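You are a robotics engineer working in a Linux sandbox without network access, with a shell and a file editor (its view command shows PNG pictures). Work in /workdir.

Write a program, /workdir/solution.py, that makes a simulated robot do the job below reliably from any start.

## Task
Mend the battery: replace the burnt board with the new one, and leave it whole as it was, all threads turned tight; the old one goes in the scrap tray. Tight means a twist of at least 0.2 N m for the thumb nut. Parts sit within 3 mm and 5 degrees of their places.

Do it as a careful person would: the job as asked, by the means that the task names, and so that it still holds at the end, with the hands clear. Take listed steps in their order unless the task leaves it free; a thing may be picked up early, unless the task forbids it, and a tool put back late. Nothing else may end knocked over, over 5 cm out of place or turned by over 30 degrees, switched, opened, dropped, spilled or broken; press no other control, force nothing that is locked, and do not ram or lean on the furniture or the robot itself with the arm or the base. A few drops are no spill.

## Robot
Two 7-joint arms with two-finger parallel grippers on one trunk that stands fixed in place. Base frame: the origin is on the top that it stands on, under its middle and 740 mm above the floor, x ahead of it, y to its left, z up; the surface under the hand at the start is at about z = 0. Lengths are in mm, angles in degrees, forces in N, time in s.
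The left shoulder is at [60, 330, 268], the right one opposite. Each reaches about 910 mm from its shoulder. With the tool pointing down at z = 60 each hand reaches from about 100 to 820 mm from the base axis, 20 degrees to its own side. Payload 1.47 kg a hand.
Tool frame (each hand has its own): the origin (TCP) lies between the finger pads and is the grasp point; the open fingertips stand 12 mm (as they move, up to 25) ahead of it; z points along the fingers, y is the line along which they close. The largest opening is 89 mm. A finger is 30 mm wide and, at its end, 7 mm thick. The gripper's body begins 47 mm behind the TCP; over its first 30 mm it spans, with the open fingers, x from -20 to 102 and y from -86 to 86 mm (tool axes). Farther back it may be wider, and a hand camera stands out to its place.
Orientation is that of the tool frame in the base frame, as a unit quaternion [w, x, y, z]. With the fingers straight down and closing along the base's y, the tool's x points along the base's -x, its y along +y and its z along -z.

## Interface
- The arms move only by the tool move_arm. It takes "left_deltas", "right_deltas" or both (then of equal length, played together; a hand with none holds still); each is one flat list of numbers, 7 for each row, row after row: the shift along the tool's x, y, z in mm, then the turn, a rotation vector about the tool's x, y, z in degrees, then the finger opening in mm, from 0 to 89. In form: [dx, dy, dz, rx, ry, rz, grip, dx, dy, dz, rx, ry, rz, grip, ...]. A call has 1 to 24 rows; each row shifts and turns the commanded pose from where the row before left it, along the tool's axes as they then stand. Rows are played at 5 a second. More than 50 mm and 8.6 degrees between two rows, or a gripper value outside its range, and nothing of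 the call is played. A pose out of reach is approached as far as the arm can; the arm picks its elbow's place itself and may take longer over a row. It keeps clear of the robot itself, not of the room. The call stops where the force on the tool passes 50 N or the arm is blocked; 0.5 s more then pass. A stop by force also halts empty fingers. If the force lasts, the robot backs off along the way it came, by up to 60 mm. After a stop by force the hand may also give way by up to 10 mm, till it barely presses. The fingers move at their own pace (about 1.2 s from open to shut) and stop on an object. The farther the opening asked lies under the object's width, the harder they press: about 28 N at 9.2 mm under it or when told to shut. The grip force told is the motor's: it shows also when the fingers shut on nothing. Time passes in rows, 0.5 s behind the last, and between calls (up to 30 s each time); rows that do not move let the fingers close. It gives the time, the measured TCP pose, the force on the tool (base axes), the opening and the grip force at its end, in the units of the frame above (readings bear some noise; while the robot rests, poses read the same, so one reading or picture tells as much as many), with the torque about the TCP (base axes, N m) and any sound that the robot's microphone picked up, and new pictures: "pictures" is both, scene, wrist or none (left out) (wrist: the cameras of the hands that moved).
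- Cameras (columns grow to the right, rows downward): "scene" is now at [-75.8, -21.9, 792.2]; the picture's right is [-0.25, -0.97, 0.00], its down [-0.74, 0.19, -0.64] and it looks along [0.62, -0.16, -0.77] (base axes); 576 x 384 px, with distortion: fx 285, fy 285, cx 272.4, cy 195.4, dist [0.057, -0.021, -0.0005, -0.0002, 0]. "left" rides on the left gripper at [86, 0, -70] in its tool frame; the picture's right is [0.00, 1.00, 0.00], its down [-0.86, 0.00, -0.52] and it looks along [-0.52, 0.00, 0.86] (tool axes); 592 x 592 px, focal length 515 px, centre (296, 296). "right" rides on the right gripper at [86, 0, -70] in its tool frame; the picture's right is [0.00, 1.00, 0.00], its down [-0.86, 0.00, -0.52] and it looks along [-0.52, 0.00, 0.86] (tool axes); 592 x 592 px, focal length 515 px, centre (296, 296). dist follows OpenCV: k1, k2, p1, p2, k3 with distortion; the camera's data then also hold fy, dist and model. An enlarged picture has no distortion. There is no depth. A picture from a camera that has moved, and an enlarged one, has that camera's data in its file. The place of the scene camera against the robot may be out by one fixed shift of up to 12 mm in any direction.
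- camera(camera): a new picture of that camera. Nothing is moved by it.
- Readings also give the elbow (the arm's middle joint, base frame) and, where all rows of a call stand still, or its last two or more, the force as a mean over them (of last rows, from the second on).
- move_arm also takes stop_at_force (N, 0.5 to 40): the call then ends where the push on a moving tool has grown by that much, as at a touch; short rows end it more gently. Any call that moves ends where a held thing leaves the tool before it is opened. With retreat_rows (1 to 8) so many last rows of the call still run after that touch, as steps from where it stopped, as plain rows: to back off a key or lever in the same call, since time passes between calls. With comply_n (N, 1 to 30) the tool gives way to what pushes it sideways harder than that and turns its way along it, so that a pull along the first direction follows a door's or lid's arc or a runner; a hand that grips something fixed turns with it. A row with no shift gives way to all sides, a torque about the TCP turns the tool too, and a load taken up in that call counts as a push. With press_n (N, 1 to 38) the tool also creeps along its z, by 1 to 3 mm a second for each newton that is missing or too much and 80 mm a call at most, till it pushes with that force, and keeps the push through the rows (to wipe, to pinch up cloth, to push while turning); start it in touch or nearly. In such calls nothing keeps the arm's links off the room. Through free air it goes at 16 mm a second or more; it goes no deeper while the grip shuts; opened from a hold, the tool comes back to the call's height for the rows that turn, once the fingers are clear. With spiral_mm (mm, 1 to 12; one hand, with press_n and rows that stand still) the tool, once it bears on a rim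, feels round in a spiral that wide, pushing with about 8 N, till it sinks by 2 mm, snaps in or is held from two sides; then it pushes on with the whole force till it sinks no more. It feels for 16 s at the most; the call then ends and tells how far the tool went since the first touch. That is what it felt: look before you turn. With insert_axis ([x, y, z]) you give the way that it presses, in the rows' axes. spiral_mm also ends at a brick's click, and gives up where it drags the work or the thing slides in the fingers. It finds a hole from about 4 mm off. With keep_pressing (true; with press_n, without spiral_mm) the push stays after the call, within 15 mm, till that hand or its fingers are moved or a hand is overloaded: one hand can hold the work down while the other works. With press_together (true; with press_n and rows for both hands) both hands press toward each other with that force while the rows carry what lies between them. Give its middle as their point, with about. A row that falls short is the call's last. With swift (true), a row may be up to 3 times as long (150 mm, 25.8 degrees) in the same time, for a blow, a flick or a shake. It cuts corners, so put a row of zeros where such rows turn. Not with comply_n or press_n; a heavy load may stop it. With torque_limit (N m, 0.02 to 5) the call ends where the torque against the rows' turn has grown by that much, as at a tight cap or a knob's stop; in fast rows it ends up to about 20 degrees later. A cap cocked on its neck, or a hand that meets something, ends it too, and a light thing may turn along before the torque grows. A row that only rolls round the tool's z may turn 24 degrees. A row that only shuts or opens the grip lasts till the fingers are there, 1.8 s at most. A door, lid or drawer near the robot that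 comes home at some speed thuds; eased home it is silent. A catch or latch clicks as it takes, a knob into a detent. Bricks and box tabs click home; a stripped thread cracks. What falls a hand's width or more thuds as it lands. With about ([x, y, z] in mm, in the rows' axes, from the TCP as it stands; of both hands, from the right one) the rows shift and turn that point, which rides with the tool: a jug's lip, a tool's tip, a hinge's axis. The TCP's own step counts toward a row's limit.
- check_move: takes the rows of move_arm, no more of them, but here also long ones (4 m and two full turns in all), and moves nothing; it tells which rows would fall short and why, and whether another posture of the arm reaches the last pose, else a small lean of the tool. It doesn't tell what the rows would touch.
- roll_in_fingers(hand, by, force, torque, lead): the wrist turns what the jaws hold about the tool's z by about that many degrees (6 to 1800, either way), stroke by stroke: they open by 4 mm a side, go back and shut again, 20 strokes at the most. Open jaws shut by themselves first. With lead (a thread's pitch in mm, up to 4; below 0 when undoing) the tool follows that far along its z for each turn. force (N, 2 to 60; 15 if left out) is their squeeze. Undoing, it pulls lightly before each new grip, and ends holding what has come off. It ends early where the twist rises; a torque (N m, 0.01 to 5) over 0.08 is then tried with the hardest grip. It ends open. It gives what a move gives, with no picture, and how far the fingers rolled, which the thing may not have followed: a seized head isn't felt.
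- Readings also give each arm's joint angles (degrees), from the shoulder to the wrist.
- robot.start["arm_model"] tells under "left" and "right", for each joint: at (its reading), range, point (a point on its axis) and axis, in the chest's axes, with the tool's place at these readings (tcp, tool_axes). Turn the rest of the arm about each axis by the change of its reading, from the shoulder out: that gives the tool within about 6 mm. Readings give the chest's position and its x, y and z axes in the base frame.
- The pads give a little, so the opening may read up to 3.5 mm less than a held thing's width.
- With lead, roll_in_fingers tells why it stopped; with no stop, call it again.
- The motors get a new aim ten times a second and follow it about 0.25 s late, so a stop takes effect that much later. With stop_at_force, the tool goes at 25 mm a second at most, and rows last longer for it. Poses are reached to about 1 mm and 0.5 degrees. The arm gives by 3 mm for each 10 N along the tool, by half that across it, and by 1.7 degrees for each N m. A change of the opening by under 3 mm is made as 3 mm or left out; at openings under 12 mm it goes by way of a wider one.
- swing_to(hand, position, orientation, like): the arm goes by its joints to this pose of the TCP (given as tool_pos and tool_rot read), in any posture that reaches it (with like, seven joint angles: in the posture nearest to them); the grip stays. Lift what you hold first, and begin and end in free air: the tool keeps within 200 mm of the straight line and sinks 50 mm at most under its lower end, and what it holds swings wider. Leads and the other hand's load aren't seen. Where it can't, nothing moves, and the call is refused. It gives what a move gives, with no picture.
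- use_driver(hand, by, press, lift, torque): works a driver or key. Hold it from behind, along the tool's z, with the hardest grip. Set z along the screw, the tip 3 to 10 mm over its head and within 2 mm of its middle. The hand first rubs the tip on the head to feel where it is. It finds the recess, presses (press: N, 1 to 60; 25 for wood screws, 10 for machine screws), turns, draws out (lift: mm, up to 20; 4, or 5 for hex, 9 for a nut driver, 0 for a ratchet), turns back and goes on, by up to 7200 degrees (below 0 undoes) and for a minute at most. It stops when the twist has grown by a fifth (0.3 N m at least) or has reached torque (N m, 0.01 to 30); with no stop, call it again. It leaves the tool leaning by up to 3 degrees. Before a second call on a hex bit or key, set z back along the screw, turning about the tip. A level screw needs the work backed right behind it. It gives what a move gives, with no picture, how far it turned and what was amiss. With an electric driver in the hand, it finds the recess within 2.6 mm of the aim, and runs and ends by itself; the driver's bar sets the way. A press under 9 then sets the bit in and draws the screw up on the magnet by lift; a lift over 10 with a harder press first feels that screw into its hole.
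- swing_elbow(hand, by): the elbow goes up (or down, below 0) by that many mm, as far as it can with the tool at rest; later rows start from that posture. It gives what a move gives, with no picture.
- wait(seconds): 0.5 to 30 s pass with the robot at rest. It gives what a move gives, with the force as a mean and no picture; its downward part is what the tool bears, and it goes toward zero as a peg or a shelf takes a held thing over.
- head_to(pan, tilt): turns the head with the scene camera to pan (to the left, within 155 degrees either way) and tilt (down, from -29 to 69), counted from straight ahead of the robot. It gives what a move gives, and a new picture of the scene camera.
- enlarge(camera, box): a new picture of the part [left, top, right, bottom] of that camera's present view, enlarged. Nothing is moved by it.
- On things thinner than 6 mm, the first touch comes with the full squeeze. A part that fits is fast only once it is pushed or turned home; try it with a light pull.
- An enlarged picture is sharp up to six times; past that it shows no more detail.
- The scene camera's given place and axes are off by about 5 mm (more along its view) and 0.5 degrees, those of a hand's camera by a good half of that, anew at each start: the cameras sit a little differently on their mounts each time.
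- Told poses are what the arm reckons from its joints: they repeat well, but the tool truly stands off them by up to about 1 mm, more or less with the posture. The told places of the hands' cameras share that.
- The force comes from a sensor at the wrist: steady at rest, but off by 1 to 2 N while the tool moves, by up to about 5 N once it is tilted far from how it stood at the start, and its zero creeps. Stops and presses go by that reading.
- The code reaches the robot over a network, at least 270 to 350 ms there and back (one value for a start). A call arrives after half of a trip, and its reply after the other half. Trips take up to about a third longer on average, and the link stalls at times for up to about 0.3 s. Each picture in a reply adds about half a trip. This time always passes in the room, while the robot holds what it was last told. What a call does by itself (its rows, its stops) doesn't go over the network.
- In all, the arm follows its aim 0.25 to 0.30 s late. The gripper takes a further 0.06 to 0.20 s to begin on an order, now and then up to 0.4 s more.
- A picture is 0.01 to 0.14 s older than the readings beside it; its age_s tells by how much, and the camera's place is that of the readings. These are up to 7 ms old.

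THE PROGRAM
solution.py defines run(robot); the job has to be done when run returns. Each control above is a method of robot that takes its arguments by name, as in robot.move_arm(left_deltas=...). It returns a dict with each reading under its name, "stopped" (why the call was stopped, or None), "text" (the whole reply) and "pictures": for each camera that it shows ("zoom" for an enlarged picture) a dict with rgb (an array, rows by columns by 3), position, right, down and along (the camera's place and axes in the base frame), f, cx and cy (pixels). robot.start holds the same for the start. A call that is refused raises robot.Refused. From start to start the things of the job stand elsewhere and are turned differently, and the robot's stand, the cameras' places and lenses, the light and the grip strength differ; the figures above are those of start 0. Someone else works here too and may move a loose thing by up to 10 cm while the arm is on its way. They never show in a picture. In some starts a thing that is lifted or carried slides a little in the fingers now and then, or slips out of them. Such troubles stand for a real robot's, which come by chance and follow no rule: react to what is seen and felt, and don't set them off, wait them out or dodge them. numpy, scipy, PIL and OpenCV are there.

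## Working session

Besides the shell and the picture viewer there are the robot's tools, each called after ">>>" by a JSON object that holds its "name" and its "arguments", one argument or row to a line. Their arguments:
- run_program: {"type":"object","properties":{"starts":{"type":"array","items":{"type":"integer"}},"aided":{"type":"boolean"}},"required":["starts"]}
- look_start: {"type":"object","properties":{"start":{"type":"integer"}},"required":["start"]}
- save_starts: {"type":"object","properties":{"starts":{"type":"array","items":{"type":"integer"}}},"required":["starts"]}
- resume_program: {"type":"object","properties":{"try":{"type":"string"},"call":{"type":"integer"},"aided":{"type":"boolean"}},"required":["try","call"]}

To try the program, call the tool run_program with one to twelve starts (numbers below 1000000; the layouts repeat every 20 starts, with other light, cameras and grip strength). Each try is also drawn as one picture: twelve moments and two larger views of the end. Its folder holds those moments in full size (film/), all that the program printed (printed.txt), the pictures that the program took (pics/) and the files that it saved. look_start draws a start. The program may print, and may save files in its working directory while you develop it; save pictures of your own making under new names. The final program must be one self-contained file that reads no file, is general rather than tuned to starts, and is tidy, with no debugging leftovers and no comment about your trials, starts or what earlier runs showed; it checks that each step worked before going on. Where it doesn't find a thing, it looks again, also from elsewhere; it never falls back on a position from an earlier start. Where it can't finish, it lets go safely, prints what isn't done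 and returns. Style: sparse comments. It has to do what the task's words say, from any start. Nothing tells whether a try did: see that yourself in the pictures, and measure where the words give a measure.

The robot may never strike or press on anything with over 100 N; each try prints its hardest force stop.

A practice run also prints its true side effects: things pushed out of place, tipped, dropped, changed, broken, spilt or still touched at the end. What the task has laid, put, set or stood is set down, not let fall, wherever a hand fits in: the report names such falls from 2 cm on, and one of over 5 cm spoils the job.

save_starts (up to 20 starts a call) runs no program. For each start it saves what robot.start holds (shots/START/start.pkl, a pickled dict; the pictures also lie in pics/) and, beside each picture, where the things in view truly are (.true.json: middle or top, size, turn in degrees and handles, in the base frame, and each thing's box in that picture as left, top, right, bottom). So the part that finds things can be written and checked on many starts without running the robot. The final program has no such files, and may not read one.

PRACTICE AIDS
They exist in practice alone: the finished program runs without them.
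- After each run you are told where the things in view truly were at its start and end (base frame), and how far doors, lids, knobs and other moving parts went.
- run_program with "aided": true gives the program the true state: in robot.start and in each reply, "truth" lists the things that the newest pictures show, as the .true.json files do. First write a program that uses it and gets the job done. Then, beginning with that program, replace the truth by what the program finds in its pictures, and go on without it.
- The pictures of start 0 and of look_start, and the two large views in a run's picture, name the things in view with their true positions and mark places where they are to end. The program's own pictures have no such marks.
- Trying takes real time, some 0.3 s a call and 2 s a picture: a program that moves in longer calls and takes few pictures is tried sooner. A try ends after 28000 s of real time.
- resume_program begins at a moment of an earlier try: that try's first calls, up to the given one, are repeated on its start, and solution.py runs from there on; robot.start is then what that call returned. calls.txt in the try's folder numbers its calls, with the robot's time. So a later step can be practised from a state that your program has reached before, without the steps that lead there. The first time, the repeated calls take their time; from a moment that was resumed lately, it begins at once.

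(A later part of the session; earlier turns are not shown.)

```bash
cd /workdir; wc -l dev/*.py; cat dev/build.sh
```

```text
   120 dev/a_geom.py
   179 dev/b_arm.py
   106 dev/c_view.py
   226 dev/d_shapes.py
   246 dev/e_bench.py
    24 dev/elbow.py
   390 dev/f_handle.py
    32 dev/fake.py
   302 dev/g_job.py
    82 dev/lib0.py
    11 dev/mont.py
    23 dev/ortho.py
    18 dev/p1.py
    18 dev/p2.py
    32 dev/p3.py
    17 dev/p4.py
    22 dev/p5.py
    43 dev/p6.py
    63 dev/p7.py
    41 dev/p8.py
    24 dev/p9.py
    20 dev/rect.py
    32 dev/spy.py
     5 dev/sub.py
    11 dev/t_leaf.py
    12 dev/t_leaf2.py
    15 dev/t_nut.py
    13 dev/table.py
    47 dev/vt.py
     4 dev/x_short.py
    32 dev/x_tilt.py
  2210 total
#!/bin/bash
# build.sh dev [extra.py] | final
cd /workdir
if [ "$1" = final ]; then cat dev/a_geom.py dev/b_arm.py dev/c_view.py dev/d_shapes.py dev/e_bench.py dev/f_handle.py dev/g_job.py | grep -v '# dbg$' > solution.py
else cat dev/a_geom.py dev/spy.py dev/b_arm.py dev/c_view.py dev/d_shapes.py dev/e_bench.py dev/f_handle.py dev/g_job.py $2 > solution.py; fi
python3 -m py_compile solution.py && wc -l solution.py
```

```bash
cd /workdir/dev; cat a_geom.py b_arm.py
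```

```text
"""Replace the burnt board of the scooter pack and close the pack again."""
import contextlib
import copy
import itertools
from collections import namedtuple
from functools import cache, partial
from operator import itemgetter

import cv2
import numpy as np
from scipy import ndimage
from scipy.optimize import least_squares
from scipy.spatial.transform import Rotation

X, Y, Z = np.eye(3)
by_cost = itemgetter(0)


class Trouble(Exception):
    """A step cannot be finished."""


class Bump(Trouble):
    """An arm has met something in what was thought to be free air."""


class Missing(Trouble):
    """A thing is not where it was thought to be."""

    def __init__(self, thing):
        super().__init__(f"the {thing.name} is not to be found")
        self.thing = thing


# ---------------------------------------------------------------- geometry

def pose(p=(0, 0, 0), turn=(0, 0, 0)):
    """Rigid transform from a shift in mm and a rotation vector in degrees."""
    T = np.eye(4)
    T[:3, :3] = Rotation.from_rotvec(np.array(turn, float), degrees=True).as_matrix()
    T[:3, 3] = p
    return T


def flat(x, y, z, yaw):
    return pose((x, y, z), (0, 0, yaw))


def inv(T):
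    return np.linalg.inv(T)


def apply(T, points):
    return np.asarray(points) @ T[:3, :3].T + T[:3, 3]


def raised(T, dz):
    return pose((0, 0, dz)) @ T


def backed(T, distance):
    return T @ pose((0, 0, -distance))


def at_height(T, z):
    return raised(T, z - T[2, 3])


def turn_of(T):
    return Rotation.from_matrix(T[:3, :3]).as_rotvec(degrees=True)


def yaw_of(T):
    return np.degrees(np.arctan2(T[1, 0], T[0, 0]))


def tilt_of(T):
    return np.degrees(np.arccos(min(1.0, abs(T[2, 2]))))


def wrap(angle):
    return (angle + 180) % 360 - 180


def norm(v):
    return np.linalg.norm(v, axis=-1)


def unit(v):
    return v / norm(v)[..., None]


def apart(A, B):
    """Distance and angle between two poses."""
    D = inv(A) @ B
    return norm(D[:3, 3]), norm(turn_of(D))


def line(A, B, step=40.0, turn=8.0):
    """Poses on the straight way from A (left out) to B."""
    spin = turn_of(inv(A) @ B)
    n = int(max(1, np.ceil(norm(B[:3, 3] - A[:3, 3]) / step), np.ceil(norm(spin) / turn)))
    poses = []
    for t in np.arange(1, n + 1) / n:
        T = A @ pose(turn=spin * t)
        T[:3, 3] = A[:3, 3] + t * (B[:3, 3] - A[:3, 3])
        poses.append(T)
    return poses


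def through(start, stations, step=40.0):
    return [T for A, B in zip([start] + stations, stations) if max(apart(A, B)) > 0.01 for T in line(A, B, step)]


def nearest(poses, T):
    return min(poses, key=lambda other: norm(other[:3, 3] - T[:3, 3]))


def lattice(xs, ys, zs):
    return np.array(list(itertools.product(xs, ys, zs)), float)
# ---------------------------------------------------------------- arms

TIP = 24.5  # fingertips ahead of the TCP at a narrow opening
FINGER_HALF = 15.0
WRIST_BACK, WRIST_OFFSET = 247.0, 76.0
REACH = (152.0, 643.0)  # from the shoulder to the wrist centre
ROLL_STEP = 23.9
WIDE, AJAR = 89.0, 60.0


def grip_pose(turn, height, lean=0.0, shift=0.0):
    """Tool pose in a thing's frame, with the fingers' lowest edge at this height. Leaning lifts the camera."""
    corner = FINGER_HALF * np.sin(np.radians(lean))
    return backed(pose(turn=(0, 0, turn)) @ pose((corner + shift, 0, height + abs(corner)), (180, 0, 0))
                  @ pose(turn=(0, lean, 0)), TIP)


class Arm:
    """One arm. `tool` is its measured pose, `aim` the commanded one, `grip` how it holds `held`."""

    def __init__(self, robot, side):
        self.robot, self.side = robot, side
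        self.sign = 1 if side == "left" else -1
        self.shoulder = np.add(robot.start["chest position"], robot.start["arm_model"][side]["point"][0])
        self.mount = np.eye(4)
        self.held = self.grip = None
        self.read(robot.start)
        self.aim = self.first_tool = self.tool
        self.opening = WIDE

    def read(self, reply):
        w, x, y, z = reply[self.side + "_tool_rot"]
        self.tool = pose(reply[self.side + "_tool_pos"], Rotation.from_quat([x, y, z, w]).as_rotvec(degrees=True))
        self.force = np.array(reply[self.side + "_force"])
        self.twist = reply[self.side + "_moment"][2]
        self.gap = reply[self.side + "_finger_gap"]
        self.joints = reply[self.side + "_joint angles"]

    def check_hold(self):
        thing = self.held
        if thing:
            thing.pose = self.tool @ inv(self.grip.pose)
            if self.gap < self.grip.width - 4:
                self.held = None
                raise Missing(thing)

    def look(self):
        reply = self.robot.move_arm(**self.rows([self.aim], [self.opening]), pictures="wrist")
        self.read(reply)
        self.check_hold()
        return View(reply["pictures"][self.side], self)

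    def outward(self, p, axis):
        v = p - WRIST_BACK * axis - self.shoulder
        return unit(v - (v @ axis) * axis)

    def stretch(self, T):
        p, axis = T[:3, 3], T[:3, 2]
        return norm(p - WRIST_BACK * axis - WRIST_OFFSET * self.outward(p, axis) - self.shoulder)

    def roll(self, T):
        """Angle of the last joint about the tool's z, with the elbow up."""
        out = self.outward(T[:3, 3], T[:3, 2])
        return np.degrees(np.arctan2(np.cross(out, T[:3, 0]) @ T[:3, 2], out @ T[:3, 0]))

    def present_roll(self):
        joint = -self.sign * self.joints[6]
        return joint + wrap(self.roll(self.aim) - joint)

    def posed(self, p, roll, axis=-Z):
        p = np.asarray(p, float)
        out = self.outward(p, axis)
        T = pose(p)
        T[:3, :3] = np.column_stack([out, np.cross(axis, out), axis])
        return T @ pose(turn=(0, 0, roll))

    def sweep(self, start, roll, goal, bend):
        """Stations that keep the last joint within its range; with bend 1 they circle the shoulder."""
        a, b = start[:3, 3] - self.shoulder, goal[:3, 3] - self.shoulder
        bearing = np.arctan2(a[1], a[0])
        swing = np.radians(wrap(np.degrees(np.arctan2(b[1], b[0]) - bearing)))
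        count = int(np.clip(max(norm(b - a) / 70, abs(self.roll(goal) - roll) / 32), 0, 7)) + 1
        stations = []
        for t in np.arange(1, count + 1) / count:
            straight = a + t * (b - a)
            radius, angle = (1 - t) * norm(a[:2]) + t * norm(b[:2]), bearing + t * swing
            circling = np.array([radius * np.cos(angle), radius * np.sin(angle), straight[2]])
            stations.append(self.posed(self.shoulder + straight + bend * (circling - straight),
                                       (1 - t) * roll + t * self.roll(goal),
                                       unit((1 - t) * start[:3, 2] + t * goal[:3, 2])))
        return stations

    def reckon(self, joints):
        """The tool's pose at these joint angles."""
        model, T = self.robot.start["arm_model"][self.side], np.eye(4)
        points = np.add(model["point"], self.robot.start["chest position"])
        for point, axis, angle in zip(points, np.array(model["axis"]), np.subtract(joints, model["at"])):
            T = T @ pose(point, axis * angle) @ pose(-point)
        return T @ self.first_tool

    def tuck(self):
        """Draw the hand up and in by the forearm and the wrist alone, so that the elbow stays where it is."""
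        def sprawl(joints):
            T = self.reckon(joints)
            p = T[:3, 3] - self.shoulder
            return np.hypot(norm(p[:2]) - 250, p[2] - 330) + tilt_of(T)

        q = self.joints
        postures = [[*q[:3], elbow, q[4], wrist, q[6]] for elbow in range(35, 120, 5) for wrist in range(90, 170, 10)]
        for joints in sorted(postures, key=sprawl)[:24:4]:
            T = self.reckon(joints)
            x, y, z, w = Rotation.from_matrix(T[:3, :3]).as_quat().tolist()
            with contextlib.suppress(self.robot.Refused):
                self.read(self.robot.swing_to(hand=self.side, position=T[:3, 3].tolist(), orientation=[w, x, y, z],
                                              like=joints))
                self.aim = self.tool
                return

    def rows(self, poses, openings):
        rows = []
        for last, T, opening in zip([self.aim] + poses, poses, openings):
            D = inv(last) @ T
            rows += [*D[:3, 3], *turn_of(D), opening]
        return {self.side + "_deltas": [round(float(v), 4) for v in rows]}

    def can_follow(self, stations):
        picks = np.unique(np.linspace(0, len(stations) - 1, 24).round().astype(int))
        try:
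            reply = self.robot.check_move(**self.rows([stations[i] for i in picks], [self.opening] * 24))
        except self.robot.Refused:
            return False
        return "fall short" not in reply["text"]

    def play(self, poses, openings=None, **options):
        """Follow the poses, one a row. Returns why the arm stopped early, or None."""
        openings = openings or [self.opening] * len(poses)
        for i in range(0, len(poses), 24):
            start, part = self.aim, poses[i:i + 24]
            reply = self.robot.move_arm(**self.rows(part, openings[i:]), **options)
            self.read(reply)
            self.aim, self.opening = part[-1], openings[i + len(part) - 1]
            stopped = reply["stopped"] or (apart(self.tool, self.aim)[0] > 12 and "it fell short")
            if stopped:
                on_line = "row's line" in stopped
                self.aim = nearest(through(start, part, 0.1), self.tool) if on_line else self.tool
            self.check_hold()
            if stopped:
                return stopped
        return None

    def follow(self, stations):
        """Pass the stations in free air and come to rest at the last. When stopped, back off."""
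        poses = [self.aim] + through(self.aim, stations)
        stopped = self.play(poses[1:] + stations[-1:])
        if stopped:
            reached = np.argmin([sum(apart(T, self.tool)) for T in poses])
            self.play(through(self.aim, poses[max(0, reached - 2):max(1, reached)][::-1]))
            raise Bump(f"the {self.side} arm was stopped ({stopped})")

    def settle(self, T):
        """Come to rest at T, and make up for what the joints lag behind."""
        self.follow([T])
        for _ in range(3):
            shift, turn = apart(self.tool, T)
            if shift > 0.5 or turn > 0.4:
                self.follow([T @ inv(self.tool) @ self.aim])

    def feel(self, T, step=1.5, force=4):
        """Move to T in short rows. Returns whether a touch ended it."""
        return bool(self.play(line(self.aim, T, step), stop_at_force=force))

    def rest(self, rows=2):
        self.play([self.aim] * rows)

    def fingers(self, opening):
        self.opening = opening
        self.rest(1)
```

```bash
cd /workdir/dev; cat e_bench.py f_handle.py
```

```text
# ---------------------------------------------------------------- the bench and what is on it

class Grip(namedtuple("Grip", "cost pose width opening tipped", defaults=[None])):
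    """A tool pose in a thing's frame. To turn a fallen thing over, it is set down in the pose `tipped`."""

    @property
    def release(self):
        return self if self.tipped is None else self._replace(pose=self.tipped, tipped=None)


def nut_grip(cost, T, release_lean=None):
    return Grip(cost, T, 25.2, 36.0, None if release_lean is None else grip_pose(0, 1.0, release_lean))


NUT_GRIPS = [nut_grip(0, grip_pose(turn, 2.5)) for turn in range(0, 360, 30)]
HATCH_GRIPS = [Grip(0, grip_pose(turn, 6), 11.9, 28.0) for turn in (0, 180)]
BOARD_GRIPS = [Grip(max(lean / 15, -lean / 8) + cost, grip_pose(turn, 4, lean), width, width + 7)
               for turn, width, cost in ((0, 18.0, 0), (180, 18.0, 0), (90, 29.0, 2), (270, 29.0, 2))
               for lean in (0, -15, 15, -25, 25, 35, 45)]


@cache
def hand(opening):
    """Points on the gripper's linkage, its camera and the wrist, in the tool's frame."""
    sides = np.array((-1, 1))
    return np.vstack([lattice((-20, 20), sides * (20 + opening / 2), [-25]),
                      lattice((-20, 20), sides * (53 + 0.37 * opening), (-47, -77)),
                      lattice((50, 75, 102), (-35, 0, 35), (-47, -80, -110))]
                     + [circle(0, 0, 48, z, 8)[0] for z in range(-77, -300, -40)])


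FINGERS = lattice((-FINGER_HALF, FINGER_HALF), (-60, -30, 0, 30, 60), [TIP])
CELL = 10.0
GROUND = lattice(np.arange(-300, 1200, CELL), np.arange(-900, 900, CELL), [0]).reshape(150, 180, 3)


def on_ground(values, points):
    return ndimage.map_coordinates(np.float32(values), np.moveaxis((points - GROUND[0, 0])[..., :2] / CELL, -1, 0), order=1)


# A lie is one way in which a thing can rest. A thing's first lie is the right way up; the others
# have grips that tip it a step toward that.
Lie = namedtuple("Lie", "shape grips held_shape tipping", defaults=[(), None, ()])
NUT_LIES = (
    Lie(NUT, NUT_GRIPS, HELD_NUT),
    Lie(UPTURNED_NUT, NUT_GRIPS,
        tipping=[nut_grip(0, grip_pose(turn, 1.8, 57, -2.4), -25) for turn in range(0, 360, 30)]),
    Lie(STANDING_NUT, [nut_grip(abs(lean) / 20, grip_pose(turn, 3, lean)) for turn in (0, 180) for lean in (0, -20, 30)],
        tipping=[nut_grip(0, grip_pose(0, 2, 35), -20), nut_grip(0.5, grip_pose(180, 4, 0, 5), 50),
                 nut_grip(1, grip_pose(180, 2.5, -20, 3), 30)]),
)


class Thing:
    def __init__(self, name, size, *lies):
        self.name, self.lies, self.lie = name, lies, lies[0]
        self.half = np.array(size) / 2
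        self.hull = lattice(np.linspace(-1, 1, 5), (-1, 0, 1), (0, 2)) * self.half
        self.pose = None
        self.fitters = []  # the arms that may handle it in the pack
        self.failures = []  # tool poses at which it wasn't got

    @property
    def shape(self):
        return self.lie.shape

    @property
    def fallen(self):
        return self.lie is not self.lies[0]

    def to_box(self, points, half):
        excess = abs(apply(inv(self.pose), points) - Z * half[2]) - half
        return norm(np.maximum(excess, 0)) + np.minimum(excess.max(-1), 0)

    def distance(self, points):
        return self.to_box(points, self.half)

    def adopt(self, T, lie=None):
        """Take a measured pose; of the poses that look alike, the one nearest to the last."""
        self.lie = lie or self.lies[0]
        symmetry = self.shape.symmetry
        if not symmetry:
            T = T @ pose(turn=(0, 0, -yaw_of(T)))
        elif self.pose is not None:
            T = T @ pose(turn=(0, 0, round(wrap(yaw_of(self.pose) - yaw_of(T)) / symmetry) * symmetry))
        self.pose = T


class Pack(Thing):
    def distance(self, points):
        return np.min([self.to_box(points, half) for half in (self.half, (140, 58, 13), (158, 57, 4))], axis=0)


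class Leaflet(Thing):
    def __init__(self, *args):
        super().__init__(*args)
        self.hull[:, 1] = np.maximum(self.hull[:, 1], self.hull[:, 2] * LEAFLET_SLOPE - self.half[1])

    def distance(self, points):
        x, y, z = np.moveaxis(apply(inv(self.pose), points), -1, 0)
        front = (z * LEAFLET_SLOPE - self.half[1] - y) / np.hypot(1, LEAFLET_SLOPE)
        return np.max([front, abs(x) - self.half[0], y - self.half[1], z - 2 * self.half[2]], axis=0) - 10


class Goal(namedtuple("Goal", "cost base local")):
    """A place for a thing, in the frame of its base; without a base it is on the bench."""

    @property
    def pose(self):
        return self.base.pose @ self.local if self.base else self.local


class Bench:
    def __init__(self, arms):
        self.arms = arms
        self.pack = Pack("pack", (262, 92, STUD_TOP), Lie(CLOSED_PACK))
        self.tray = Thing("scrap tray", (160, 110, 30), Lie(TRAY))
        self.leaflet = Leaflet("leaflet", (420, 193, 265), Lie(LEAFLET))
        self.hatch = Thing("hatch", (170, 76, 21), Lie(HATCH, HATCH_GRIPS, HATCH))
        self.nuts = [Thing("thumb nut", (26, 26, 15), *NUT_LIES) for _ in STUDS_X]
        self.old = Thing("burnt board", (96, 52, 16), Lie(BURNT_BOARD, BOARD_GRIPS, BOARD))
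        self.new = Thing("new board", (96, 52, 16), Lie(NEW_BOARD, BOARD_GRIPS, BOARD))
        self.plates = [self.hatch, self.old, self.new]
        self.things = [self.pack, self.tray, self.leaflet] + self.plates + self.nuts
        self.free = np.zeros(GROUND.shape[:2], bool)
        self.extent = ~self.free
        self.back = np.inf
        self.headroom = 12.0  # kept when crossing over things; it grows with each bump

    def map(self, views):
        """Note the bare mat, its extent, and its back edge, where the bench's frame stands."""
        self.free |= evidence(views, "green", GROUND) > 0.8
        parts = ndimage.label(ndimage.binary_opening(self.free))[0]
        mat = np.isin(parts, parts[(self.pack.distance(GROUND) < 120) & (parts > 0)])
        outline = cv2.convexHull(np.int32(np.argwhere(mat.T)))
        self.extent = ndimage.binary_dilation(cv2.fillConvexPoly(np.uint8(mat), outline, 1), iterations=4)
        self.back = apply(inv(self.pack.pose), GROUND[mat])[:, 1].max()

    def could_hold(self, thing, points):
        return (on_ground(self.extent, points) > 0.5) & (self.to_robot(points) > thing.half[1] - 40)

    def likely_yaws(self, thing):
        """The leaflet faces the front of the bench; other things may lie any way round."""
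        return (yaw_of(self.pack.pose) - 50, yaw_of(self.pack.pose) + 50) if thing is self.leaflet else None

    def to_back(self, points):
        return self.back - apply(inv(self.pack.pose), points)[..., 1]

    def to_things(self, points, without=None):
        return np.min([t.distance(points) for t in self.things if t is not without and t.pose is not None], axis=0)

    def to_robot(self, points):
        posts = [np.zeros(2)] + [arm.shoulder[:2] for arm in self.arms]
        return np.min([norm(points[..., :2] - post) - 65 for post in posts], axis=0)

    def room(self, points, without=None):
        return min(points[..., 2].min(), self.to_things(points, without).min(), self.to_back(points).min())

    def over_pack(self, points):
        return (abs(apply(inv(self.pack.pose), points)[..., :2]) < (135, 50)).all(-1)

    def has_level(self, z, points):
        if z == BOARD_SEAT:
            return (abs(apply(inv(self.pack.pose @ pose(BAY_X * X)), points)[..., :2]) < (55, 32)).all(-1)
        return self.over_pack(points) == (z > BOARD_SEAT)

    def level_under(self, thing):
        """Height of the surface that a thing lies on."""
        if self.over_pack(thing.pose[:3, 3]):
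            return min((BOARD_SEAT, PACK_TOP, HATCH_TOP, STUD_TOP), key=lambda level: abs(level - thing.pose[2, 3]))
        in_tray = thing is not self.tray and self.tray.distance(at_height(thing.pose, 15)[:3, 3]) < -5
        return TRAY_FLOOR if in_tray else 0.0

    def unmistakable(self, thing, view):
        """The view without the other things that show this one's colours."""
        if thing in self.nuts:
            view = view.without_label(apply(self.pack.pose, LABEL))
            boards = [board for board in (self.old, self.new) if not self.over_pack(board.pose[:3, 3])]
            others = self.nuts + boards + [self.leaflet]
        else:
            others = {self.old: [self.new], self.new: [self.old], self.hatch: [self.leaflet]}.get(thing, [])
        for other in others:
            if other is not thing and other.pose is not None:
                view = view.behind(apply(other.pose, other.hull))
        return view

    def spots(self, thing, count=400):
        """Bare places on the mat for a thing; the roomy ones near the pack cost least."""
        spare = np.min([self.to_things(GROUND + 5 * Z, thing), self.to_robot(GROUND) - 10,
                        CELL * ndimage.distance_transform_edt(self.free) + 5], axis=0)
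        cells = GROUND[::2, ::2][spare[::2, ::2] > thing.half[1] + 15]
        found = []
        for yaw in yaw_of(self.pack.pose) + np.arange(0, 360, 30 if thing.shape.symmetry else 90):
            least = on_ground(spare, cells[:, None] + apply(flat(0, 0, 0, yaw), thing.hull)).min(1)
            costs = norm(cells - self.pack.pose[:3, 3]) / 150 + np.maximum(0, 50 - least) / 25
            found += [(cost, p, yaw) for cost, p in zip(costs[least > 15], cells[least > 15])]
        return [Goal(cost, None, flat(*p, yaw)) for cost, p, yaw in sorted(found, key=by_cost)[:count]]

    def occupied(self, thing, T, view):
        points = apply(T, lattice(np.linspace(-1, 1, 9), np.linspace(-1, 1, 5), [0]) * (thing.half + 10))
        return (evidence([view], "green", points) < -0.5).sum() > 4

    def block(self, T):
        self.free &= norm(GROUND - T[:3, 3]) > 30

    def strain(self, arm, T, thing=None, opening=AJAR):
        """How awkward a tool pose is for the arm; infinite where it is out of the question."""
        stretch, roll = arm.stretch(T), abs(arm.roll(T))
        if not REACH[0] < stretch < REACH[1] or roll > 168:
            return np.inf
        body = apply(T, hand(opening))
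        room = self.room(body, thing)
        to_mast = norm(np.linspace(arm.shoulder, backed(T, WRIST_BACK)[:3, 3], 20)[:, :2]).min()
        if room < 3 or to_mast < 70:
            return np.inf
        return (max(0, 190 - stretch, stretch - 610) + max(0, roll - 130) + 2 * max(0, 25 - room)
                + max(0, 30 - self.to_robot(body).min()) + max(0, 130 - to_mast)) / 15

    def cramp(self, thing, grip):
        """How likely the open fingers are to land on something next to the thing."""
        T = thing.pose @ grip.pose
        fingers = apply(T, lattice((-FINGER_HALF, FINGER_HALF), np.outer((-1, 1), np.add((0, 10), grip.opening / 2)).ravel(),
                                   (0, TIP)))
        gaps = [other.distance(fingers).min() for other in self.things
                if other is not thing and other.pose is not None and other.distance(thing.pose[:3, 3] + Z) > 0]
        return max(0, 5 - min(gaps)) + 4 * sum(sum(apart(T, failure)) < 20 for failure in thing.failures)

    def routes(self, arm, start, roll, goal, load=None, grip=None):
        """Ways from start to goal that keep the hand and its load off everything known, the lowest first."""
        body = np.vstack([hand(WIDE), FINGERS] + ([apply(inv(grip.pose), load.hull)] if load else []))
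        margin = min(20, *[self.room(apply(T, body), load) - 1 for T in (start, goal)])
        least = min(REACH[0], arm.stretch(start) - 5)
        low, high = sorted((start[2, 3], goal[2, 3]))
        for z in sorted({max(low, z) for z in (min(high, 150), 150, 210, 270, 350, high)}):
            above = [at_height(T, max(z, T[2, 3])) for T in (start, goal)]
            for bend in (0.5, 0, 1):
                stations = [above[0]] + arm.sweep(above[0], roll, above[1], bend) + [goal]
                poses = through(start, stations) or [goal]
                points = np.array([apply(T, body) for T in poses])
                crossing = np.array([apply(T, body) for T in through(above[0], stations[1:-1], 20) or [goal]])
                if (all(least < arm.stretch(T) < REACH[1] for T in poses) and self.room(points, load) > margin
                        and self.room(crossing, load) > self.headroom
                        and (not load or self.to_robot(points[:, -len(load.hull):]).min() > 5)):
                    yield stations


# ---------------------------------------------------------------- handling

HOVER, LIFT = 70.0, 55.0
TRIES = 12
LEVEL, LOOSE, ASKEW = (6, 6, 0.3, 0.1, 0.1, 6), (6, 6, 4, 4, 4, 6), (10, 10, 10, 12, 12, 10)
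IN_FINGERS = (4, 1, 3, 1, 5, 1)  # along and about the axes of the tool
CHANGE_COST, RELAY_COST = 1.0, 6.0
NUDGES = [np.zeros(3)] + [radius * np.array([np.cos(angle), np.sin(angle), 0]) for radius in (1.4, 2.7)
                          for angle in np.radians((0, 180, 60, 240, 120, 300))]
Way = namedtuple("Way", "cost arm grip goal goals")


def askew(thing, T, view):
    """Poses with one edge propped up that take about the same place in the view as the level pose T."""
    ray = view.camera[:3, 3] - T[:3, 3]
    for (axis, arm), angle in itertools.product(((X, thing.half[1]), (Y, thing.half[0])), (12, -12, 25, -25, 42, -42)):
        rise = arm * abs(np.sin(np.radians(angle)))
        yield pose(ray * rise / ray[2]) @ T @ pose(turn=axis * angle)


class Handler:
    """Finds, takes, carries and sets down the loose things."""

    def __init__(self, robot):
        self.robot = robot
        self.arms = [Arm(robot, "left"), Arm(robot, "right")]
        self.bench = Bench(self.arms)
        self.workers, self.active = self.arms, None
        self.pack_by_arm = {}  # each arm reckons the pack's place a little differently

    # ---- moving

    def travel(self, arm, goal, onward=()):
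        """Go to a pose from which the arm can also follow the onward stations. Returns whether it went."""
        routes = self.bench.routes(arm, arm.aim, arm.present_roll(), goal, arm.held, arm.grip)
        for stations in itertools.islice(routes, 0, 8, 2):
            if arm.can_follow(stations + list(onward)):
                arm.follow(stations)
                return True
        return False

    def use(self, arm):
        """Take the other arm out of this one's way."""
        if arm is self.active:
            return
        for idle in self.workers:
            if idle is not arm:
                self.park(idle)
        self.active = arm
        self.bench.pack.pose = self.pack_by_arm.get(arm, self.bench.pack.pose)

    def park(self, arm):
        for bearing in (50, 30, 10, -15, -40):
            place = apply(flat(*arm.shoulder, arm.sign * bearing), (250, 0, 310))
            if self.travel(arm, arm.posed(place, np.clip(arm.present_roll(), -140, 140))):
                return
        raise Trouble(f"the {arm.side} arm can't be taken out of the way")

    # ---- looking

    def overview(self, point):
< truncated lines 308-334 >
... T, agree = fit(lie.shape, [clear], start, play, (16, 10, 6, 4, 3))
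            log("   sight", thing.name, [l is lie for l in thing.lies].index(True), show(start), show(T), "%.2f %.2f" % (agree, likeness(lie.shape, [view], T)))  # dbg
            if apply(T, thing.hull)[:, 2].min() > -3:
                found.append((agree - doubt - 1.5 * max(0, 0.55 - likeness(lie.shape, [view], T)), T, lie))

        for z in levels:
            rough, like = search(thing.lies[0].shape, [view], thing.pose[:2, 3], radius, z, max(2.5, radius / 60),
                                 partial(bench.has_level, z))
            if like > 0.25 and bench.has_level(z, rough[:3, 3]):
                places.append(rough)
        for rough, lie in itertools.product(places, thing.lies):
            if len(thing.lies) > 1:
                rough, _ = search(lie.shape, [view], rough[:2, 3], 14, rough[2, 3], 1.0)
            measure(lie, rough, LEVEL, 0)
            measure(lie, rough, LOOSE, 0.15)
        if thing in bench.plates:
            if tilt_of(thing.pose) > 4:
                measure(thing.lie, thing.pose, LOOSE, 0)
            if not any(quality > 0.84 for quality, _, _ in found):
                for start in [T for rough in places for T in askew(thing, rough, view)]:
                    measure(thing.lie, start, ASKEW, 0.1)
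        return found

    def accept(self, thing, sightings, least=0.55):
        quality, T, lie = max(sightings, key=itemgetter(0), default=(0, None, None))
        log("   seen", thing.name, "%.2f" % quality, T is not None and show(T), [l is lie for l in thing.lies + (lie,)].index(True))  # dbg
        if quality > least:
            thing.adopt(T, lie)
        return quality > least

    def sight(self, thing, view):
        """Measure a thing that is about where it was. Returns whether it was seen."""
        return self.accept(thing, self.sightings(thing, view, 45, [self.bench.level_under(thing)]))

    def spot(self, thing, views, least=0.55):
        """Place a thing roughly, anywhere on the bench. Returns whether it was seen."""
        views = [self.bench.unmistakable(thing, view) for view in views]
        shape, step = thing.lies[0].shape, min(8.0, max(4.0, thing.half[1] / 6))
        within, yaws = partial(self.bench.could_hold, thing), self.bench.likely_yaws(thing)
        T, like = max((search(shape, some, (420, 0), 640, 0.0, step, within, yaws)
                       for some in [views] + [[view] for view in views[:-1] if shape.rims]), key=itemgetter(1))
        log("   spot", thing.name, "%.2f" % like, show(T))  # dbg
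        if like > least:
            thing.adopt(T)
        return like > least

    def seek(self, thing):
        """Look for a thing from above its last place. Returns whether it was seen."""
        arm, found = self.active, []
        levels = [0.0] + [BOARD_SEAT, PACK_TOP + 2, STUD_TOP] * bool(thing.lie.grips)
        for z, turn in ((240, 0), (240, 120), (240, -120), (380, 0), (380, 120)):
            roll = np.clip(wrap(arm.present_roll() + turn), -140, 140)
            if self.travel(arm, arm.posed([*thing.pose[:2, 3], z], roll)) or not turn:
                found += self.sightings(thing, self.past_load(arm, arm.look()), 220, levels)
                if self.accept(thing, found, 0.75):
                    return True
        return self.accept(thing, found)

    def find(self, thing):
        """Look for a thing that has been moved or has fallen: from above, then from everywhere."""
        arm = self.active
        arm.follow([raised(arm.aim, 40)])
        if not arm.held:
            arm.opening = WIDE
        if self.seek(thing):
            return
        views = [self.overview(thing.pose[:3, 3])]
        if not (self.spot(thing, views, 0.45) and self.seek(thing)):
            views = [view for worker in self.workers for view in self.look_round(worker)] + views
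            if not self.spot(thing, views, 0.45):
                raise Missing(thing)
            self.seek(thing)

    def check_pack(self, view, shape=PACK):
        T, agree = fit(shape, [view], self.bench.pack.pose, (0.7, 0.7, 0.2, 0.05, 0.05, 0.3), (7, 4, 3))
        log("   pack", show(T), "%.2f" % agree)  # dbg
        if agree > 0.6:
            self.adopt_pack(view.arm, T)

    def adopt_pack(self, arm, T):
        self.bench.pack.pose = self.pack_by_arm[arm] = flat(*T[:2, 3], 0, yaw_of(T))

    def check_grip(self, arm, view):
        """Measure how the held thing sits in the fingers."""
        thing, view = arm.held, copy.copy(view)
        if thing.fallen:
            return
        view.gap = max(view.gap, 2 * thing.half[1] + 10) if not thing.shape.symmetry else view.gap
        frame = flat(0, 0, 0, yaw_of(arm.grip.pose))
        shape, found = turned(thing.lie.held_shape, inv(frame)), []
        for slide in ((0, 0, 0), (4, 0, 0), (-4, 0, 0), (0, 0, -4), (0, -8, 0), (0, 8, 0)):
            start = arm.tool @ pose((slide[0], 0, -slide[2])) @ inv(arm.grip.pose) @ frame @ pose(turn=(0, slide[1], 0))
            found.append(fit(shape, [view], start, IN_FINGERS, (16, 10, 6, 4, 3)))
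            if found[-1][1] > 0.82:
                break
        T, agree = max(found, key=lambda f: f[1])
        log("   in hand", thing.name, (inv(frame) @ arm.grip.pose @ inv(arm.tool) @ T)[:3, 3], turn_of(inv(frame) @ arm.grip.pose @ inv(arm.tool) @ T), "%.2f" % agree, len(found), show(T @ inv(frame)))  # dbg
        if agree > 0.5:
            thing.pose = T @ inv(frame)
            arm.grip = arm.grip._replace(pose=inv(thing.pose) @ arm.tool)

    # ---- planning

    def effort(self, arm, thing, grip, place):
        T = place @ grip.pose
        strain = self.bench.strain(arm, T, thing, grip.opening)
        return strain if np.isinf(strain) else max(strain, self.bench.strain(arm, backed(T, HOVER), thing))

    def ranked(self, arm, thing, grip, goals, keep):
        """The goals that are easiest with this grip, as (cost, goal)."""
        best = []
        for goal in sorted(goals, key=by_cost):
            if len(best) == keep and goal.cost >= best[-1][0]:
                break
            cost = goal.cost + self.effort(arm, thing, grip, goal.pose)
            if np.isfinite(cost):
                best = sorted(best + [(cost, goal)], key=by_cost)[:keep]
        return best

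    def holds(self, thing, grips, in_pack):
        return [(grip.cost + CHANGE_COST * (arm is not self.active), arm, grip)
                for arm in (thing.fitters if in_pack else self.workers) for grip in grips]

    def ways(self, thing, grips, goals):
        pack, ways = self.bench.pack, []
        in_pack = pack.distance(thing.pose[:3, 3]) < 0 or any(goal.base is pack for goal in goals)
        for cost, arm, grip in self.holds(thing, grips, in_pack):
            cost += self.effort(arm, thing, grip, thing.pose)
            if np.isfinite(cost):
                cost += self.bench.cramp(thing, grip)
                ways += [Way(cost + more, arm, grip, goal, goals)
                         for more, goal in self.ranked(arm, thing, grip.release, goals, 2)]
        return sorted(ways, key=by_cost)

    def stopovers(self, thing, grips, goals):
        """Spots on the mat from which one of these grips brings the thing to one of the goals."""
        holds = self.holds(thing, grips, any(goal.base is self.bench.pack for goal in goals))
        ends = sorted(((cost + more, arm, grip) for cost, arm, grip in holds
                       for more, _ in self.ranked(arm, thing, grip.release, goals, 1)), key=by_cost)[:4]
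        spots = [spot._replace(cost=spot.cost + RELAY_COST + min(
            (cost + self.effort(arm, thing, grip, spot.pose) for cost, arm, grip in ends), default=np.inf))
            for spot in self.bench.spots(thing)]
        return sorted((spot for spot in spots if np.isfinite(spot.cost)), key=by_cost)[:150]

    def choices(self, thing, goals):
        """The ways to try in turn: the easy direct ones, then the others and those with a stopover."""
        grips = thing.lie.grips
        if thing.fallen:
            grips, goals = thing.lie.tipping, self.bench.spots(thing)
        ways = self.ways(thing, grips, goals)
        easy = [way for way in ways if way.cost < RELAY_COST + 2]
        yield easy
        stopovers = self.stopovers(thing, grips, goals) if thing.fallen or any(goal.base for goal in goals) else []
        yield sorted(ways[len(easy):] + self.ways(thing, thing.lie.grips, stopovers), key=by_cost)

    def approach(self, thing, goals):
        """Choose a way that the arm can follow to its end, and go above the thing."""
        for ways in self.choices(thing, goals):
            for arm in dict.fromkeys(way.arm for way in ways):
                for way in [way for way in ways if way.arm is arm][:20]:
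                    if self.start_on(thing, way):
                        return way
        raise Trouble(f"no hand can bring the {thing.name} to its place")

    def start_on(self, thing, way):
        arm, first, last = way.arm, thing.pose @ way.grip.pose, way.goal.pose @ way.grip.release.pose
        carried = next(self.bench.routes(arm, raised(first, LIFT), arm.roll(first), backed(last, HOVER),
                                         thing, way.grip), None)
        log("   way", thing.name, arm.side, "%.1f" % way.cost, "grip %.0f/%.0f" % (yaw_of(way.grip.pose), tilt_of(way.grip.pose) * np.sign(way.grip.pose[2, 0])), show(way.goal.pose), "rolls %.0f %.0f stretch %.0f %.0f" % (arm.roll(first), arm.roll(last), arm.stretch(first), arm.stretch(last)), "z", carried and int(carried[1][2, 3]))  # dbg
        if carried is None:
            return False
        self.use(arm)
        arm.opening = AJAR
        return self.travel(arm, backed(first, HOVER), [first] + carried + [last])

    # ---- taking and setting down

    def take(self, thing, goals):
        for _ in range(TRIES):
            way = self.approach(thing, goals)
            arm, grip, expected, lie = way.arm, way.grip, thing.pose, thing.lie
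            if not self.sight(thing, arm.look()):
                raise Missing(thing)
            shift, turn = apart(expected, thing.pose)
            if shift < 15 and turn < 8 and thing.lie is lie:
                break
        else:
            raise Missing(thing)
        T = thing.pose @ grip.pose
        arm.opening = grip.opening
        arm.settle(backed(T, 36))
        T = backed(arm.aim, -36)
        blocked = arm.feel(T, 4, 8)
        if not blocked:
            arm.fingers(max(0, grip.width - 12))
        if blocked or abs(arm.gap - grip.width) > 2.5:
            arm.fingers(grip.opening)
            arm.follow([backed(arm.aim, HOVER)])
            thing.failures.append(T)
            raise Missing(thing)
        arm.held, arm.grip = thing, grip
        if arm.feel(raised(T, 20), 4, 12):
            arm.feel(T)
            self.let_go(arm)
            thing.failures.append(T)
            raise Missing(thing)
        arm.follow([raised(T, LIFT)])
        arm.grip = grip.release
        return way

    def let_go(self, arm):
        arm.held = None
        arm.fingers(arm.grip.opening)
        arm.follow([backed(arm.aim, HOVER)])

    def bring_over(self, arm, goals):
        """Carry the held thing above the easiest goal, and measure both there."""
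        thing, bench = arm.held, self.bench
        for _ in range(TRIES):
            for _, goal in self.ranked(arm, thing, arm.grip, goals, 12):
                T = goal.pose @ arm.grip.pose
                if self.travel(arm, backed(T, HOVER), [T]):
                    break
            else:
                return None
            view, expected = arm.look(), goal.pose
            self.check_grip(arm, view)
            view = self.past_load(arm, view)
            if goal.base is bench.pack:
                self.check_pack(view, OPEN_PACK if thing is bench.new else PACK)
            elif goal.base and not self.sight(goal.base, view):
                self.find(goal.base)
                continue
            elif not goal.base and bench.occupied(thing, goal.pose, view):
                log("   OCCUPIED", show(goal.pose))  # dbg
                goals = [other for other in goals if apart(other.pose, goal.pose)[0] > 50]
                continue
            if apart(expected, goal.pose)[0] < 20:
                return goal
        return None

    def put(self, arm, goals):
        """Set the held thing down at a goal. Returns whether it is seen to lie there."""
        thing, goal = arm.held, self.bring_over(arm, goals)
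        if goal is None:
            return False
        exact = goal.base is self.bench.pack
        for shift in NUDGES[:1] + NUDGES[:7 if exact else 1]:
            T = goal.pose @ pose(shift) @ arm.grip.pose
            gap = 30 if goal.base else 15
            arm.settle(raised(T, gap))
            arm.feel(raised(arm.aim, -gap - 3))
            height = thing.pose[2, 3] - goal.pose[2, 3]
            log("   put", thing.name, shift, "height %.2f" % height)  # dbg
            if height < (2.0 if exact else 10.0):
                break
            arm.follow([raised(T, 30)])
            self.check_grip(arm, arm.look())
        else:
            arm.follow([raised(arm.aim, 40)])
            self.bench.block(goal.pose)
            return False
        self.let_go(arm)
        if thing.fallen:
            self.find(thing)
            return False
        arm.fingers(AJAR)
        view = arm.look()
        if not self.sight(thing, view):
            raise Missing(thing)
        if exact:
            self.check_pack(view, OPEN_PACK if thing is self.bench.new else PACK)
        elif goal.base and not self.sight(goal.base, view):
            self.find(goal.base)
        shift, turn = apart(goal.pose, thing.pose)
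        return shift < 2.2 and turn < 2.5 if exact else shift < 15 or not goal.base

    def carry(self, thing, goals=None, setter=None):
        """Bring a thing to one of the goals, or else aside, whatever happens to it on the way."""
        for _ in range(TRIES):
            try:
                final = goals or self.bench.spots(thing)
                arm, targets = next((arm for arm in self.arms if arm.held is thing), None), final
                if not arm:
                    way = self.take(thing, final)
                    arm, targets = way.arm, way.goals
                if targets is not final:
                    self.put(arm, targets)
                elif (setter or self.put)(arm, targets):
                    return
                if arm.held and goals:
                    self.put(arm, self.bench.spots(thing))
            except Missing as missing:
                log("   MISSING", missing.thing.name)  # dbg
                self.find(missing.thing)
            except Bump:
                log("   BUMP")  # dbg
                self.bench.headroom += 25
                if self.bench.headroom > 80:
                    raise
        raise Trouble(f"the {thing.name} doesn't stay in the fingers or doesn't go to its place")
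```

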